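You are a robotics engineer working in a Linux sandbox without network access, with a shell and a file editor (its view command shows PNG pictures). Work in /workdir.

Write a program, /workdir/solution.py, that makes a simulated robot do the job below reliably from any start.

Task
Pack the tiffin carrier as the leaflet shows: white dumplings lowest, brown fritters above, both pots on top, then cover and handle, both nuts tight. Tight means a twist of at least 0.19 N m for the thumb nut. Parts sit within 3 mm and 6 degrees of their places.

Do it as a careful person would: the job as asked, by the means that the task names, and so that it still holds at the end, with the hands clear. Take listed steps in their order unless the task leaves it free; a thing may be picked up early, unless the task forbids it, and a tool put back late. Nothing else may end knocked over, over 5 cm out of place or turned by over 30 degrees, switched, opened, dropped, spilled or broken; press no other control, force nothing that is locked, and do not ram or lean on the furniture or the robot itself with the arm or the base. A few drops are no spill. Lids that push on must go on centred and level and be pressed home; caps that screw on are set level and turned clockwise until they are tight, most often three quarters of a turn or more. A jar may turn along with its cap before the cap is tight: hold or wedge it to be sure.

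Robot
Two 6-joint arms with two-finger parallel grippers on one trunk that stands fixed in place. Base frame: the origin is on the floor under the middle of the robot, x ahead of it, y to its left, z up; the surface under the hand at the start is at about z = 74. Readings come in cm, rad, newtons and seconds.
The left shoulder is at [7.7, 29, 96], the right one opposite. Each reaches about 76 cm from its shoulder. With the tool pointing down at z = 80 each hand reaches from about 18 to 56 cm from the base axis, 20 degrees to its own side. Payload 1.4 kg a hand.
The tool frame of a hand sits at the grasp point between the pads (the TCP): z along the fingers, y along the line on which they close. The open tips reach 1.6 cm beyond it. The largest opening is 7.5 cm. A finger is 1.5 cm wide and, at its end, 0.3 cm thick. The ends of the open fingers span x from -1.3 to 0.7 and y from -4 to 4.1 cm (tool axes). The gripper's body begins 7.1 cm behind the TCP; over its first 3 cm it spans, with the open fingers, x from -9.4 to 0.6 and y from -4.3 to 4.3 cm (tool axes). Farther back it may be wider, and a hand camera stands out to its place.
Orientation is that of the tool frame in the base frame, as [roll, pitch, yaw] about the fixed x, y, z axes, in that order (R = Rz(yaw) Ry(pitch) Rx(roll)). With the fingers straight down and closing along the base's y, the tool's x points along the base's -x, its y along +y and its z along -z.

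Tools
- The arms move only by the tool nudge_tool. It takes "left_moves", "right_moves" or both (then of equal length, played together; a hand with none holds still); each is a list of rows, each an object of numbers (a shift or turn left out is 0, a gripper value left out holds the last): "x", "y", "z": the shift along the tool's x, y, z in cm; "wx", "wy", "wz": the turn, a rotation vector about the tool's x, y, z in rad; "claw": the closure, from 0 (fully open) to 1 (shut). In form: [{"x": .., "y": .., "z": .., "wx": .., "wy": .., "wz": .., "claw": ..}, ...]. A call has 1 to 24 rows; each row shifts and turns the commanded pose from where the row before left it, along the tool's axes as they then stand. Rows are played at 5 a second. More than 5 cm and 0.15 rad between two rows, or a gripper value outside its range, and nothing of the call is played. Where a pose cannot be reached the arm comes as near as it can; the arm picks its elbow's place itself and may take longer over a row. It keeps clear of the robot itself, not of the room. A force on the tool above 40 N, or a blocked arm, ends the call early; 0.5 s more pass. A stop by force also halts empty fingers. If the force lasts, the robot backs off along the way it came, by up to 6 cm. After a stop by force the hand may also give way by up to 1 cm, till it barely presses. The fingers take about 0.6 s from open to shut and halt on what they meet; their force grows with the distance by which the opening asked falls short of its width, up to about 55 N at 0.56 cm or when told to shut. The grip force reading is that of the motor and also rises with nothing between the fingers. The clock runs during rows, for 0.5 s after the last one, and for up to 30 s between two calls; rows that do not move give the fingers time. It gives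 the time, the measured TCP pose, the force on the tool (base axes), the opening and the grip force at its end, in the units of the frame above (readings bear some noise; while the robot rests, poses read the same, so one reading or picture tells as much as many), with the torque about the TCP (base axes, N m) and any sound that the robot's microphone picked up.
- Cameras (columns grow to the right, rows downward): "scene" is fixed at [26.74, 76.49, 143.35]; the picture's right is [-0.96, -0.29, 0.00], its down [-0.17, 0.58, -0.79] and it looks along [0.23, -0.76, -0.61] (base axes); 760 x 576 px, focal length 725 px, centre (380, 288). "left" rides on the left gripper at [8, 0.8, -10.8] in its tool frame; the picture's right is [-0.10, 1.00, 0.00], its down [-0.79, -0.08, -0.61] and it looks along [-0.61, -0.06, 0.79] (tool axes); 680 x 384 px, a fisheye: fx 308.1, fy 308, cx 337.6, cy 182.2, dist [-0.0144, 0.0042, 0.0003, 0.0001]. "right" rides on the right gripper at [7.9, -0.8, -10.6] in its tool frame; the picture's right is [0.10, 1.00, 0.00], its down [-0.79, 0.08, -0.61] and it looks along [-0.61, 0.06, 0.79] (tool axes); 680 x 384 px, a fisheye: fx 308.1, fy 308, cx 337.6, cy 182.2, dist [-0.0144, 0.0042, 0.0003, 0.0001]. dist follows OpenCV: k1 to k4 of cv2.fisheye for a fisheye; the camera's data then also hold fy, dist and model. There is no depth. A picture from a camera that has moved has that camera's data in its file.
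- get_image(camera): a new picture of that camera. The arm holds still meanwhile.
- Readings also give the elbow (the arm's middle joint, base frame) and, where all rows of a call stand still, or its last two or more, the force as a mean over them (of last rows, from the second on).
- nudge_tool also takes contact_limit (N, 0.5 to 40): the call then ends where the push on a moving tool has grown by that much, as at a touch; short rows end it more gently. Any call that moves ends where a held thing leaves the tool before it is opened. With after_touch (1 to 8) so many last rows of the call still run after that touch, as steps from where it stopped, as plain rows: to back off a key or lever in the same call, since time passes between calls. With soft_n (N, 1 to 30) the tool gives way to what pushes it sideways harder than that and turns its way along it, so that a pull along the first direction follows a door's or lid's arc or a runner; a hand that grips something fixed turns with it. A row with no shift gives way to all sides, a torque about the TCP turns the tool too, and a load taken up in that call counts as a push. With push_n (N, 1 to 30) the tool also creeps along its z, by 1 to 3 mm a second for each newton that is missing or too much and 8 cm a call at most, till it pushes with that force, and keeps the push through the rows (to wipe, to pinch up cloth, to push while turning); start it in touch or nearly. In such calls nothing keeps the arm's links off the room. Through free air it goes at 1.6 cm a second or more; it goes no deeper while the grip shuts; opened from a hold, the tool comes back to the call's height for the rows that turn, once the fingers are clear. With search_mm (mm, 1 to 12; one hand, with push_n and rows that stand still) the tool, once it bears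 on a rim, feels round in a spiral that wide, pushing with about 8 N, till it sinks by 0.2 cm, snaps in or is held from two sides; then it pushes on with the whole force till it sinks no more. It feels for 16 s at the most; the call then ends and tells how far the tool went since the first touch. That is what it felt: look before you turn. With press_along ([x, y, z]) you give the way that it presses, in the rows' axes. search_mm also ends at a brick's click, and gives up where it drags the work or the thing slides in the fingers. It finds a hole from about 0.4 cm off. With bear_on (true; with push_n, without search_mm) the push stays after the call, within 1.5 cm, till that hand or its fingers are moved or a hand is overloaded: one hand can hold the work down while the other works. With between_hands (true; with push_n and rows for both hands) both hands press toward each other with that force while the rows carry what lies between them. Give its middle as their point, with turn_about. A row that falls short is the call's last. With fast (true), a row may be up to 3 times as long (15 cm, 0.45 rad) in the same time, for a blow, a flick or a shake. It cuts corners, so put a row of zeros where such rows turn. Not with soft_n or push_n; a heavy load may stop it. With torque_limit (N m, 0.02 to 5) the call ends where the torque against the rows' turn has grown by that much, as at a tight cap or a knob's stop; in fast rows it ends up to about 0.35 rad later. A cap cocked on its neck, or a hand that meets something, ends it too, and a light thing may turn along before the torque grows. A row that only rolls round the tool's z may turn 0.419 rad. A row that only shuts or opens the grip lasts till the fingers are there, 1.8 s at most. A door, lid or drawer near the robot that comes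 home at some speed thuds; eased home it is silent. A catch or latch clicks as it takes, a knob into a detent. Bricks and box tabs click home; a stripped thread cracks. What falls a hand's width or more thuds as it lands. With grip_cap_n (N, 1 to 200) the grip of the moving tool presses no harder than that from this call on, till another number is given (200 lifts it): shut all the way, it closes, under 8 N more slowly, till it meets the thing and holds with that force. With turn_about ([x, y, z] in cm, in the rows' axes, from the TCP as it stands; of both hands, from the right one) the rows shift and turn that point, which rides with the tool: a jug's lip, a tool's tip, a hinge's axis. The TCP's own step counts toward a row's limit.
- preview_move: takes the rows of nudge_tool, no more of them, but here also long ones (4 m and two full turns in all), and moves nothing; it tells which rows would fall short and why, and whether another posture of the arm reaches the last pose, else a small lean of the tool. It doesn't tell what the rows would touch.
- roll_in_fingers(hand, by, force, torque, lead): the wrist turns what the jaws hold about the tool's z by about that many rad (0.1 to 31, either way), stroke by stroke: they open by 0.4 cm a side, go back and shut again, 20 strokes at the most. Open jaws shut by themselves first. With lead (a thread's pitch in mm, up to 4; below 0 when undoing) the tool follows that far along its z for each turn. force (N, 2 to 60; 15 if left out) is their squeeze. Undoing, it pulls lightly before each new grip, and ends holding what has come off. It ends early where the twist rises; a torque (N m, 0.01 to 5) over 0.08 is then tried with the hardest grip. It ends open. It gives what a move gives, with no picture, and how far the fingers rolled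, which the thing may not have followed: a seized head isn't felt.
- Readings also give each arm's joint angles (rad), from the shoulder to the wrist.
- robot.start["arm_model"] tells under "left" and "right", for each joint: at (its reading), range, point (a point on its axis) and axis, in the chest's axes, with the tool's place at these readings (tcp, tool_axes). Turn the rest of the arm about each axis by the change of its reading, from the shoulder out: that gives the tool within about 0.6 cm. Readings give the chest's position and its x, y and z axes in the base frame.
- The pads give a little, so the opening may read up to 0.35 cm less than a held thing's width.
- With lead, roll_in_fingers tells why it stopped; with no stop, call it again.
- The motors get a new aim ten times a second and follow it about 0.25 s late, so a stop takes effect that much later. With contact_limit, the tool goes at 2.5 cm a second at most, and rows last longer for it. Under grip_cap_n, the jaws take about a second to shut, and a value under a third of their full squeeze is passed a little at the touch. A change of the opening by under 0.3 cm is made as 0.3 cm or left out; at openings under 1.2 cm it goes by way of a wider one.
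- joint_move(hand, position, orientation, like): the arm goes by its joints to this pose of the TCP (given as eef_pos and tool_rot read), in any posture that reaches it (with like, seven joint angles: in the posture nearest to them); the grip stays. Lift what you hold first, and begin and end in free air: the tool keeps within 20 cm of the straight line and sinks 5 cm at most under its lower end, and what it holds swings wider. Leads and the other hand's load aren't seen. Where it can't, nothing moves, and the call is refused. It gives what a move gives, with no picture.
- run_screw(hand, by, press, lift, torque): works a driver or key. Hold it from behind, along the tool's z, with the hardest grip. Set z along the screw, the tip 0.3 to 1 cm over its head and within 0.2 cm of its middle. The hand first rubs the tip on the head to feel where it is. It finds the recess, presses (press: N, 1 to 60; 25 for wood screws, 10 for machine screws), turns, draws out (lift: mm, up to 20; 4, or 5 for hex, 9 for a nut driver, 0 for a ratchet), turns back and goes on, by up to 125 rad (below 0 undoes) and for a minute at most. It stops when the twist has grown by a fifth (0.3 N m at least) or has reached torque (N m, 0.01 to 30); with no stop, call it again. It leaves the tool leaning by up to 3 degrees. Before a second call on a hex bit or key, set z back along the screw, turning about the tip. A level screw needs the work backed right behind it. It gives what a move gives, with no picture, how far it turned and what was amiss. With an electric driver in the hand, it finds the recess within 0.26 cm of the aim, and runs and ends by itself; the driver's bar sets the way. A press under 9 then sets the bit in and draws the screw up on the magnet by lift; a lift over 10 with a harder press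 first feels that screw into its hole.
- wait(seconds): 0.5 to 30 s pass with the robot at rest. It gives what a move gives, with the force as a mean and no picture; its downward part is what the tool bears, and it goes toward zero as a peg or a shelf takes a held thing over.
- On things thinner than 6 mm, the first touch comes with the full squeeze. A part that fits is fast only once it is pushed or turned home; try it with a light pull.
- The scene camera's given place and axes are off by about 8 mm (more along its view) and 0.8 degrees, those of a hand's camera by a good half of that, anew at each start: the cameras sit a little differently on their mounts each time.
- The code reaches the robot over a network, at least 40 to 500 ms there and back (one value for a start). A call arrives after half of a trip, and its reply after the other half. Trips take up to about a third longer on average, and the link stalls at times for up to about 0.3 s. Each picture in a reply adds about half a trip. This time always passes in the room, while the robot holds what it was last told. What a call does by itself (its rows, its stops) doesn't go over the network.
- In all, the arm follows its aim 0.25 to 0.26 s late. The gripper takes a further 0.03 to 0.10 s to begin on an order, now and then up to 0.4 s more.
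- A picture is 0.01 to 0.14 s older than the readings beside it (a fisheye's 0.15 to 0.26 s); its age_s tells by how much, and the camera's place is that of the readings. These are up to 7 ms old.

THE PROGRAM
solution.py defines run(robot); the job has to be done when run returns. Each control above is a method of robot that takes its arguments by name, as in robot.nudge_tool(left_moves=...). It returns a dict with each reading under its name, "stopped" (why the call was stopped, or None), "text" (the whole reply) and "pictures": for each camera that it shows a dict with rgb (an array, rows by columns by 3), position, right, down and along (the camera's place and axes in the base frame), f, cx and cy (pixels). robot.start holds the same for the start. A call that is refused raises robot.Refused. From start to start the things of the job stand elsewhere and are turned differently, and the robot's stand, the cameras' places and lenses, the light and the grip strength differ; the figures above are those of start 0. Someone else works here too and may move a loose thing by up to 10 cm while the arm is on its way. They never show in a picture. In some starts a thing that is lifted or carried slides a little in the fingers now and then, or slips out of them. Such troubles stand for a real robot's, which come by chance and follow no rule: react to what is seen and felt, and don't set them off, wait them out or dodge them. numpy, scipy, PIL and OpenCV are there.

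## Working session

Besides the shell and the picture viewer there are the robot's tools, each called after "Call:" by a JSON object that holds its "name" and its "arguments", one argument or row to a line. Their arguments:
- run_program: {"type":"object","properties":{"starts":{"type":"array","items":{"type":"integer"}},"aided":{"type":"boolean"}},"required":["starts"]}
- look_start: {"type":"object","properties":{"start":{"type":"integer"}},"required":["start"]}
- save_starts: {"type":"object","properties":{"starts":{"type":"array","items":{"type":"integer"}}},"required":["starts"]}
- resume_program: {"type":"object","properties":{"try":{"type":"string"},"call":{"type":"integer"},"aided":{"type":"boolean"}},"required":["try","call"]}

Start 0 reads:
t: 0.0
left_eef_pos: [30.79, 12.73, 95.99]
left_tool_rot: [-3.133, 0.002, 3.14]
left_wrist_force: [0.2, 0.0, -0.2]
left_ft_torque: [0.04, 0.0, 0.01]
left_gripper_width: 7.49
left_finger_force: 0.0
left_joint angles: [0.531, 0.253, 0.0, 1.618, 1.264, 1.564, 0.529]
left_elbow: [13.41, 25.61, 121.59]
right_eef_pos: [35.06, -18.35, 95.91]
right_tool_rot: [3.133, 0.006, -3.141]
right_wrist_force: [0.1, -0.6, -0.9]
right_ft_torque: [0.03, -0.02, -0.02]
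right_gripper_width: 7.49
right_finger_force: 0.1
right_joint angles: [0.332, 0.309, 0.0, 1.548, 1.276, 1.566, 0.333]
right_elbow: [15.49, -26.71, 121.11]
chest position: [-0.0, 0.01, 96.0]
chest axes: [[1.0, 0.0, 0.0], [0.0, 1.0, 0.0], [0.0, 0.0, 1.0]]
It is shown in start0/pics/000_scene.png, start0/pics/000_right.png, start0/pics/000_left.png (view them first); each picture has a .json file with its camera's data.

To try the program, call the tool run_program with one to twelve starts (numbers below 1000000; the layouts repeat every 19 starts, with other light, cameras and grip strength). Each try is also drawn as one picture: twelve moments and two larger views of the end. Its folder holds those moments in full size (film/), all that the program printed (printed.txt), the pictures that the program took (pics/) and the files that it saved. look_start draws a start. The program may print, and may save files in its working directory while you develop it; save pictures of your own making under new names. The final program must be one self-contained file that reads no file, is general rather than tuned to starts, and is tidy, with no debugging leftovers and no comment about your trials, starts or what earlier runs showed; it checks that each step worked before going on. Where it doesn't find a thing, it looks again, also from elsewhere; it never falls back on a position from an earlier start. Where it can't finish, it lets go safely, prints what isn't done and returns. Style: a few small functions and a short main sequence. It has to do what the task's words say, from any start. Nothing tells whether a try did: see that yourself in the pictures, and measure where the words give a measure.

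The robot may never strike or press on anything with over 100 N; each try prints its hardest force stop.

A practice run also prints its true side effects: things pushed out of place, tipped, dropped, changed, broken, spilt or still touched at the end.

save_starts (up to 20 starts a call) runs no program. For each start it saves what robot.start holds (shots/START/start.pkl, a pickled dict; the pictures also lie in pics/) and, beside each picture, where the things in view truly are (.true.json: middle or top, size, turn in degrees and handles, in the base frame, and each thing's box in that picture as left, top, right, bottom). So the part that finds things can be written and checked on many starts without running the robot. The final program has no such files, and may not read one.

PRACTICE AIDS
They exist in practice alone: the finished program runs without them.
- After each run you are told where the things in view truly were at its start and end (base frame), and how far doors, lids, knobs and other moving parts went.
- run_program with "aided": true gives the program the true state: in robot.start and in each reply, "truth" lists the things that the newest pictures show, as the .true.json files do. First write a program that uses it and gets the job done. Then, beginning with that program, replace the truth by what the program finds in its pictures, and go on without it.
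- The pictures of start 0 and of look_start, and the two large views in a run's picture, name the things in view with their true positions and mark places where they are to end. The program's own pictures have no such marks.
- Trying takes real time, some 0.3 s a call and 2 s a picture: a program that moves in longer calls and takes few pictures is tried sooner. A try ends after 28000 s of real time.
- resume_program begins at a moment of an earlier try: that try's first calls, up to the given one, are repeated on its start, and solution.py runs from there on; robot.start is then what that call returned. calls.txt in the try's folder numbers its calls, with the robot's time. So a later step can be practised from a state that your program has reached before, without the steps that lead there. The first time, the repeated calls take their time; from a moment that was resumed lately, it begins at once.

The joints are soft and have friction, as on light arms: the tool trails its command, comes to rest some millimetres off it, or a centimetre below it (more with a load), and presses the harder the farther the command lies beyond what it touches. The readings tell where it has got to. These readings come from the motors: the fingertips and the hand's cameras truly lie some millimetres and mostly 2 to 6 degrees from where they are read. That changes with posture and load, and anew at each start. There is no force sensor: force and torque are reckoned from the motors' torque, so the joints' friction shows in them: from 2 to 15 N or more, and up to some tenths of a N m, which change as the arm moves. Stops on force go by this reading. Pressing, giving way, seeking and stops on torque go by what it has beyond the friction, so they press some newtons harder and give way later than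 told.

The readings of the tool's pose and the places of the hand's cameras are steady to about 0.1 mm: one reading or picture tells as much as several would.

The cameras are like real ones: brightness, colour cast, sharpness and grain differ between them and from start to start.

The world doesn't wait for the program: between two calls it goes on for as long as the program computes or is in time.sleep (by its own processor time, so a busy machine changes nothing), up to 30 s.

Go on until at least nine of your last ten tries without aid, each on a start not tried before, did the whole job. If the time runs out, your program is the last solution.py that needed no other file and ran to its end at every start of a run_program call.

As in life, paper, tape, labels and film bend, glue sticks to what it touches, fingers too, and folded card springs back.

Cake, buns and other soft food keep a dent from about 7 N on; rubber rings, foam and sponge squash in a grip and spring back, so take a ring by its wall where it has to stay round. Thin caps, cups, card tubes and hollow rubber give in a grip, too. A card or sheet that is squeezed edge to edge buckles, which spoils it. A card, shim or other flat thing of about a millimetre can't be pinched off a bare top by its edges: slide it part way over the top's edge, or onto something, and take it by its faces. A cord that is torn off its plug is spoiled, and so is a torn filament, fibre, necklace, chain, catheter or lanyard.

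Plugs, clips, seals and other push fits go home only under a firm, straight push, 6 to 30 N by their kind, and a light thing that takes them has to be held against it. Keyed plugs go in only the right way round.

```bash
cd /workdir; ls -laR . | head -60; cat start0/pics/*.json; nproc; free -g; python3 -c "import cv2, numpy, scipy; print(cv2.__version__, numpy.__version__, scipy.__version__)"
```

```text
.:
total 16
drwxr-xr-x  4 agent agent 4096 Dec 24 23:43 .
drwxr-xr-x 22 root  root  4096 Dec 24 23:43 ..
drwxr-xr-x  2 agent agent 4096 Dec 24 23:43 pics
drwxr-xr-x  3 agent agent 4096 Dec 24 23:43 start0

./pics:
total 8
drwxr-xr-x 2 agent agent 4096 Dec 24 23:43 .
drwxr-xr-x 4 agent agent 4096 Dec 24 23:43 ..

./start0:
total 12
drwxr-xr-x 3 agent agent 4096 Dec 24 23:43 .
drwxr-xr-x 4 agent agent 4096 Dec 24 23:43 ..
drwxr-xr-x 2 agent agent 4096 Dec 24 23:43 pics

./start0/pics:
total 1360
drwxr-xr-x 2 agent agent   4096 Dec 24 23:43 .
drwxr-xr-x 3 agent agent   4096 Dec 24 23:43 ..
-rw-r--r-- 1 agent agent    273 Jan  1  1970 000_left.json
-rw-r--r-- 1 agent agent 346321 Jan  1  1970 000_left.png
-rw-r--r-- 1 agent agent    272 Jan  1  1970 000_right.json
-rw-r--r-- 1 agent agent 420221 Jan  1  1970 000_right.png
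-rw-r--r-- 1 agent agent    196 Jan  1  1970 000_scene.json
-rw-r--r-- 1 agent agent 598638 Jan  1  1970 000_scene.png
{"position": [22.81, 13.57, 106.88], "right": [0.0999, 0.995, -0.0081], "down": [0.7848, -0.0738, 0.6153], "along": [0.6117, -0.0679, -0.7882], "f": 308.1, "cx": 337.6, "cy": 182.2, "fy": 308.0, "dist": [-0.0144, 0.0042, 0.0003, 0.0001], "model": "fisheye", "age_s": 0.178}{"position": [27.11, -19.17, 106.49], "right": [-0.0966, 0.9953, 0.0068], "down": [0.7821, 0.0718, 0.619], "along": [0.6157, 0.0652, -0.7853], "f": 308.1, "cx": 337.6, "cy": 182.2, "fy": 308.0, "dist": [-0.0144, 0.0042, 0.0003, 0.0001], "model": "fisheye", "age_s": 0.193}{"position": [26.74, 76.49, 143.35], "right": [-0.9582, -0.2861, 0.0], "down": [-0.1742, 0.5834, -0.7933], "along": [0.227, -0.7601, -0.6089], "f": 725.1, "cx": 380.0, "cy": 288.0, "age_s": 0.114}2
               total        used        free      shared  buff/cache   available
Mem:               3           0           3           0           0           3
Swap:              0           0           0
4.12.0 2.3.5 1.16.1
```

View /workdir/start0/pics/000_scene.png

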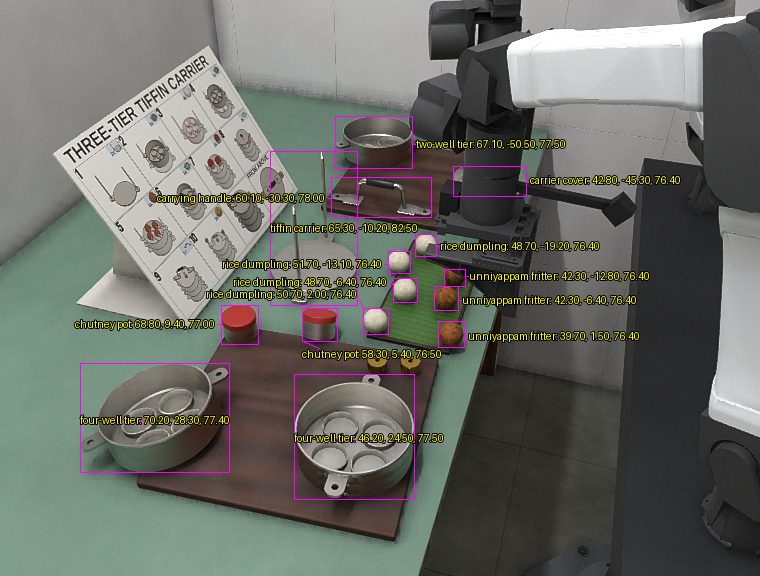

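View /workdir/start0/pics/000_right.png

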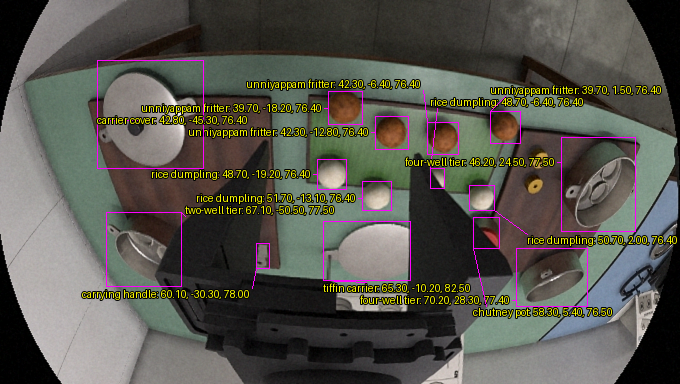

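View /workdir/start0/pics/000_left.png

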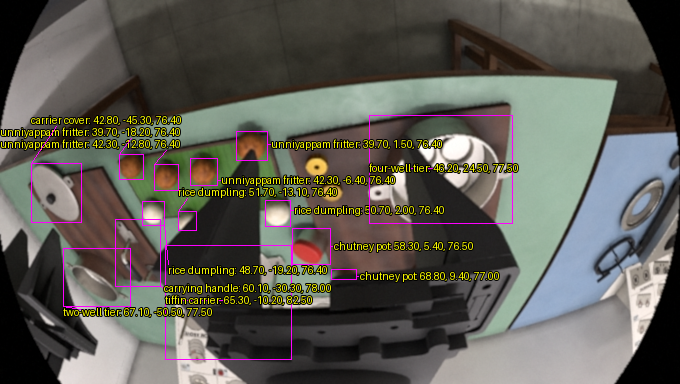

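Call:
{"name": "save_starts", "arguments": {
  "starts": [0,1,2,3,4,5,6,7,8,9,10,11,12,13,14,15,16,17,18]
}}

```text
shots/0: start.pkl, pics/000_scene.true.json, pics/000_right.true.json, pics/000_left.true.json
shots/1: start.pkl, pics/000_scene.true.json, pics/000_right.true.json, pics/000_left.true.json
shots/2: start.pkl, pics/000_scene.true.json, pics/000_right.true.json, pics/000_left.true.json
shots/3: start.pkl, pics/000_scene.true.json, pics/000_right.true.json, pics/000_left.true.json
shots/4: start.pkl, pics/000_scene.true.json, pics/000_right.true.json, pics/000_left.true.json
shots/5: start.pkl, pics/000_scene.true.json, pics/000_right.true.json, pics/000_left.true.json
shots/6: start.pkl, pics/000_scene.true.json, pics/000_right.true.json, pics/000_left.true.json
shots/7: start.pkl, pics/000_scene.true.json, pics/000_right.true.json, pics/000_left.true.json
shots/8: start.pkl, pics/000_scene.true.json, pics/000_right.true.json, pics/000_left.true.json
shots/9: start.pkl, pics/000_scene.true.json, pics/000_right.true.json, pics/000_left.true.json
shots/10: start.pkl, pics/000_scene.true.json, pics/000_right.true.json, pics/000_left.true.json
shots/11: start.pkl, pics/000_scene.true.json, pics/000_right.true.json, pics/000_left.true.json
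shots/12: start.pkl, pics/000_scene.true.json, pics/000_right.true.json, pics/000_left.true.json
shots/13: start.pkl, pics/000_scene.true.json, pics/000_right.true.json, pics/000_left.true.json
shots/14: start.pkl, pics/000_scene.true.json, pics/000_right.true.json, pics/000_left.true.json
shots/15: start.pkl, pics/000_scene.true.json, pics/000_right.true.json, pics/000_left.true.json
shots/16: start.pkl, pics/000_scene.true.json, pics/000_right.true.json, pics/000_left.true.json
shots/17: start.pkl, pics/000_scene.true.json, pics/000_right.true.json, pics/000_left.true.json
shots/18: start.pkl, pics/000_scene.true.json, pics/000_right.true.json, pics/000_left.true.json
```

```bash
cd /workdir; cat shots/0/pics/000_scene.true.json; echo; python3 -c "
import pickle
d=pickle.load(open('shots/0/start.pkl','rb'))
for k,v in d.items():
    if k=='pictures':
        for c,p in v.items(): print(c,{a:(b.shape if a=='rgb' else b) for a,b in p.items()})
    else: print(k,':',v)
"
```

```text
{"time_s": 0.0, "things": [{"name": "tiffin carrier", "centre": [65.3, -10.2, 82.5], "size": [19.2, 14.2, 17.1], "yaw": -83.0, "tilt": 0, "foot_top_z": [74.0, 91.1], "box": [270, 151, 357, 305]}, {"name": "four-well tier", "centre": [70.2, 28.3, 77.4], "size": [19.0, 14.0, 4.6], "yaw": -128.0, "tilt": 10, "foot_top_z": [73.2, 81.7], "box": [80, 363, 229, 472]}, {"name": "rice dumpling", "centre": [50.7, 2.0, 76.4], "size": [3.5, 3.5, 3.3], "yaw": 171.0, "tilt": 0, "foot_top_z": [74.8, 78.1], "box": [363, 308, 388, 334]}, {"name": "rice dumpling", "centre": [48.7, -6.4, 76.4], "size": [3.5, 3.5, 3.3], "yaw": -90.0, "tilt": 0, "foot_top_z": [74.8, 78.1], "box": [393, 278, 417, 302]}, {"name": "rice dumpling", "centre": [51.7, -13.1, 76.4], "size": [3.5, 3.5, 3.3], "yaw": 3.0, "tilt": 0, "foot_top_z":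 [74.8, 78.1], "box": [388, 251, 410, 273]}, {"name": "rice dumpling", "centre": [48.7, -19.2, 76.4], "size": [3.5, 3.5, 3.3], "yaw": -90.0, "tilt": 0, "foot_top_z": [74.8, 78.1], "box": [415, 234, 436, 256]}, {"name": "four-well tier", "centre": [46.2, 24.5, 77.5], "size": [19.0, 14.0, 4.6], "yaw": -86.0, "tilt": 0, "foot_top_z": [75.2, 79.8], "box": [294, 374, 414, 499]}, {"name": "unniyappam fritter", "centre": [39.7, 1.5, 76.4], "size": [3.5, 3.5, 3.3], "yaw": 55.0, "tilt": 0, "foot_top_z": [74.8, 78.1], "box": [438, 321, 464, 347]}, {"name": "unniyappam fritter", "centre": [42.3, -6.4, 76.4], "size": [3.5, 3.5, 3.3], "yaw": -90.0, "tilt": 0, "foot_top_z": [74.8, 78.1], "box": [434, 286, 458, 310]}, {"name": "unniyappam fritter", "centre": [42.3, -12.8, 76.4], "size": [3.5, 3.5, 3.3], "yaw": -90.0, "tilt": 0, "foot_top_z": [74.8, 78.1], "box": [444, 269, 465, 286]}, {"name": "unniyappam fritter", "centre": [39.7, -18.2, 76.4], "size": [3.5, 3.5, 3.3], "yaw": 85.0, "tilt": 0, "foot_top_z": [74.8, 78.1]}, {"name": "two-well tier", "centre": [67.1, -50.5, 77.5], "size": [19.0, 14.0, 4.6], "yaw": -131.0, "tilt": 0, "foot_top_z": [75.2, 79.8], "box": [335, 116, 412, 168]}, {"name": "chutney pot", "centre": [68.8, 9.4, 77.0], "size": [4.9, 4.9, 3.6], "yaw": -74.0, "tilt": 0, "foot_top_z": [75.2, 78.8], "box": [221, 305, 258, 344]}, {"name": "chutney pot", "centre": [58.3, 5.4, 76.5], "size": [4.9, 4.9, 3.6], "yaw": -28.0, "tilt": 24, "foot_top_z": [73.5, 79.6], "box": [302, 308, 337, 341]}, {"name": "carrier cover", "centre": [42.8, -45.3, 76.4], "size": [19.0, 14.0, 2.4], "yaw": 105.0, "tilt": 0, "foot_top_z": [75.2, 77.6], "box": [453, 166, 526, 196]}, {"name": "carrying handle", "centre": [60.1, -30.3, 78.0], "size": [19.0, 3.2, 5.6], "yaw": 0.0, "tilt": 0, "foot_top_z":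 [75.2, 80.8], "box": [331, 177, 431, 217]}]}
stopped : None
text : t: 0.0
left_eef_pos: [30.79, 12.73, 95.99]
left_tool_rot: [-3.133, 0.002, 3.14]
left_wrist_force: [0.2, 0.0, -0.2]
left_ft_torque: [0.04, 0.0, 0.01]
left_gripper_width: 7.49
left_finger_force: 0.0
left_joint angles: [0.531, 0.253, 0.0, 1.618, 1.264, 1.564, 0.529]
left_elbow: [13.41, 25.61, 121.59]
right_eef_pos: [35.06, -18.35, 95.91]
right_tool_rot: [3.133, 0.006, -3.141]
right_wrist_force: [0.1, -0.6, -0.9]
right_ft_torque: [0.03, -0.02, -0.02]
right_gripper_width: 7.49
right_finger_force: 0.1
right_joint angles: [0.332, 0.309, 0.0, 1.548, 1.276, 1.566, 0.333]
right_elbow: [15.49, -26.71, 121.11]
chest position: [-0.0, 0.01, 96.0]
chest axes: [[1.0, 0.0, 0.0], [0.0, 1.0, 0.0], [0.0, 0.0, 1.0]]
t : 0.0
left_eef_pos : [30.79, 12.73, 95.99]
left_tool_rot : [-3.133, 0.002, 3.14]
left_wrist_force : [0.2, 0.0, -0.2]
left_ft_torque : [0.04, 0.0, 0.01]
left_gripper_width : 7.49
left_finger_force : 0.0
left_joint angles : [0.531, 0.253, 0.0, 1.618, 1.264, 1.564, 0.529]
left_elbow : [13.41, 25.61, 121.59]
right_eef_pos : [35.06, -18.35, 95.91]
right_tool_rot : [3.133, 0.006, -3.141]
right_wrist_force : [0.1, -0.6, -0.9]
right_ft_torque : [0.03, -0.02, -0.02]
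right_gripper_width : 7.49
right_finger_force : 0.1
right_joint angles : [0.332, 0.309, 0.0, 1.548, 1.276, 1.566, 0.333]
right_elbow : [15.49, -26.71, 121.11]
chest position : [-0.0, 0.01, 96.0]
chest axes : [[1.0, 0.0, 0.0], [0.0, 1.0, 0.0], [0.0, 0.0, 1.0]]
scene {'position': array([ 26.74,  76.49, 143.35]), 'right': array([-0.9582, -0.2861,  0.    ]), 'down': array([-0.1742,  0.5834, -0.7933]), 'along': array([ 0.227 , -0.7601, -0.6089]), 'f': 725.1, 'cx': 380.0, 'cy': 288.0, 'age_s': 0.114, 'rgb': (576, 760, 3)}
right {'position': array([ 27.11, -19.17, 106.49]), 'right': array([-0.0966,  0.9953,  0.0068]), 'down': array([0.7821, 0.0718, 0.619 ]), 'along': array([ 0.6157,  0.0652, -0.7853]), 'f': 308.1, 'cx': 337.6, 'cy': 182.2, 'fy': 308.0, 'dist': array([-0.0144,  0.0042,  0.0003,  0.0001]), 'model': 'fisheye', 'age_s': 0.193, 'rgb': (384, 680, 3)}
left {'position': array([ 22.81,  13.57, 106.88]), 'right': array([ 0.0999,  0.995 , -0.0081]), 'down': array([ 0.7848, -0.0738,  0.6153]), 'along': array([ 0.6117, -0.0679, -0.7882]), 'f': 308.1, 'cx': 337.6, 'cy': 182.2, 'fy': 308.0, 'dist': array([-0.0144,  0.0042,  0.0003,  0.0001]), 'model': 'fisheye', 'age_s': 0.178, 'rgb': (384, 680, 3)}
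arm_model : {'left': {'at': [0.53075, 0.25395, 0.0, 1.61827, 1.26449, 1.56416, 0.52866], 'range': [[-2.58309, 3.01942], [-1.53589, 2.05949], [0.0, 0.0], [0.03491, 3.05433], [-1.53589, 1.53589], [0.03491, 3.10669], [-2.05949, 2.05949]], 'point': [[6.0, 30.0, -4.09], [7.72, 28.99, 0.0], [7.72, 28.99, 0.0], [13.44, 25.63, 25.55], [35.16, 12.89, 24.01], [38.6, 10.87, 16.63], [35.19, 12.84, 13.08]], 'axis': [[0.0, 0.0, -1.0], [0.5062, 0.8624, 0.0], [0.0, 0.0, 0.0], [0.5062, 0.8624, 0.0], [0.5062, 0.8624, 0.0], [0.8624, -0.5061, 0.0049], [-0.0009, 0.0082, 1.0]], 'slides': [False, False, False, False, False, False, False], 'tcp': [30.8, 12.74, -0.02], 'tool_axes': [[-1.0, 0.0021, -0.0009], [0.0021, 1.0, -0.0082], [0.0009, -0.0082, -1.0]]}, 'right': {'at': [0.33214, 0.30962, 0.0, 1.54811, 1.27601, 1.56504, 0.33283], 'range': [[-2.58309, 3.01942], [-1.53589, 2.05949], [0.0, 0.0], [0.03491, 3.05433], [-1.53589, 1.53589], [0.03491, 3.10669], [-2.05949, 2.05949]], 'point': [[6.0, -30.0, -4.09], [7.89, -29.35, 0.0], [7.89, -29.35, 0.0], [15.49, -26.72, 25.14], [39.31, -18.5, 23.97], [43.1, -17.2, 16.6], [39.39, -18.46, 13.04]], 'axis': [[0.0, 0.0, 1.0], [-0.3261, 0.9453, 0.0], [0.0, 0.0, 0.0], [-0.3261, 0.9453, 0.0], [-0.3261, 0.9453, 0.0], [-0.9453, -0.3261, -0.008], [0.0057, 0.008, -1.0]], 'slides': [False, False, False, False, False, False, False], 'tcp': [35.06, -18.35, -0.09], 'tool_axes': [[-1.0, 0.0006, -0.0057], [0.0006, 1.0, 0.008], [0.0057, 0.008, -1.0]]}}
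```

```bash
cd /workdir; mkdir -p tmp; python3 -c "
import cv2,numpy as np
ims=[cv2.imread(f'shots/{i}/pics/000_scene.png') for i in range(19)]
for i,m in enumerate(ims): cv2.putText(m,str(i),(10,40),0,1.5,(0,0,255),3)
ims.append(ims[0]*0)
for k in range(5):
    s=ims[4*k:4*k+4]
    cv2.imwrite(f'tmp/sc{k}.png',np.vstack([np.hstack(s[:2]),np.hstack(s[2:])]))
m=cv2.imread('shots/0/pics/000_scene.png')
cv2.imwrite('tmp/leaf.png',cv2.resize(m[30:330,40:320],None,fx=4,fy=4,interpolation=cv2.INTER_CUBIC))
"
```

```text
(no output)
```

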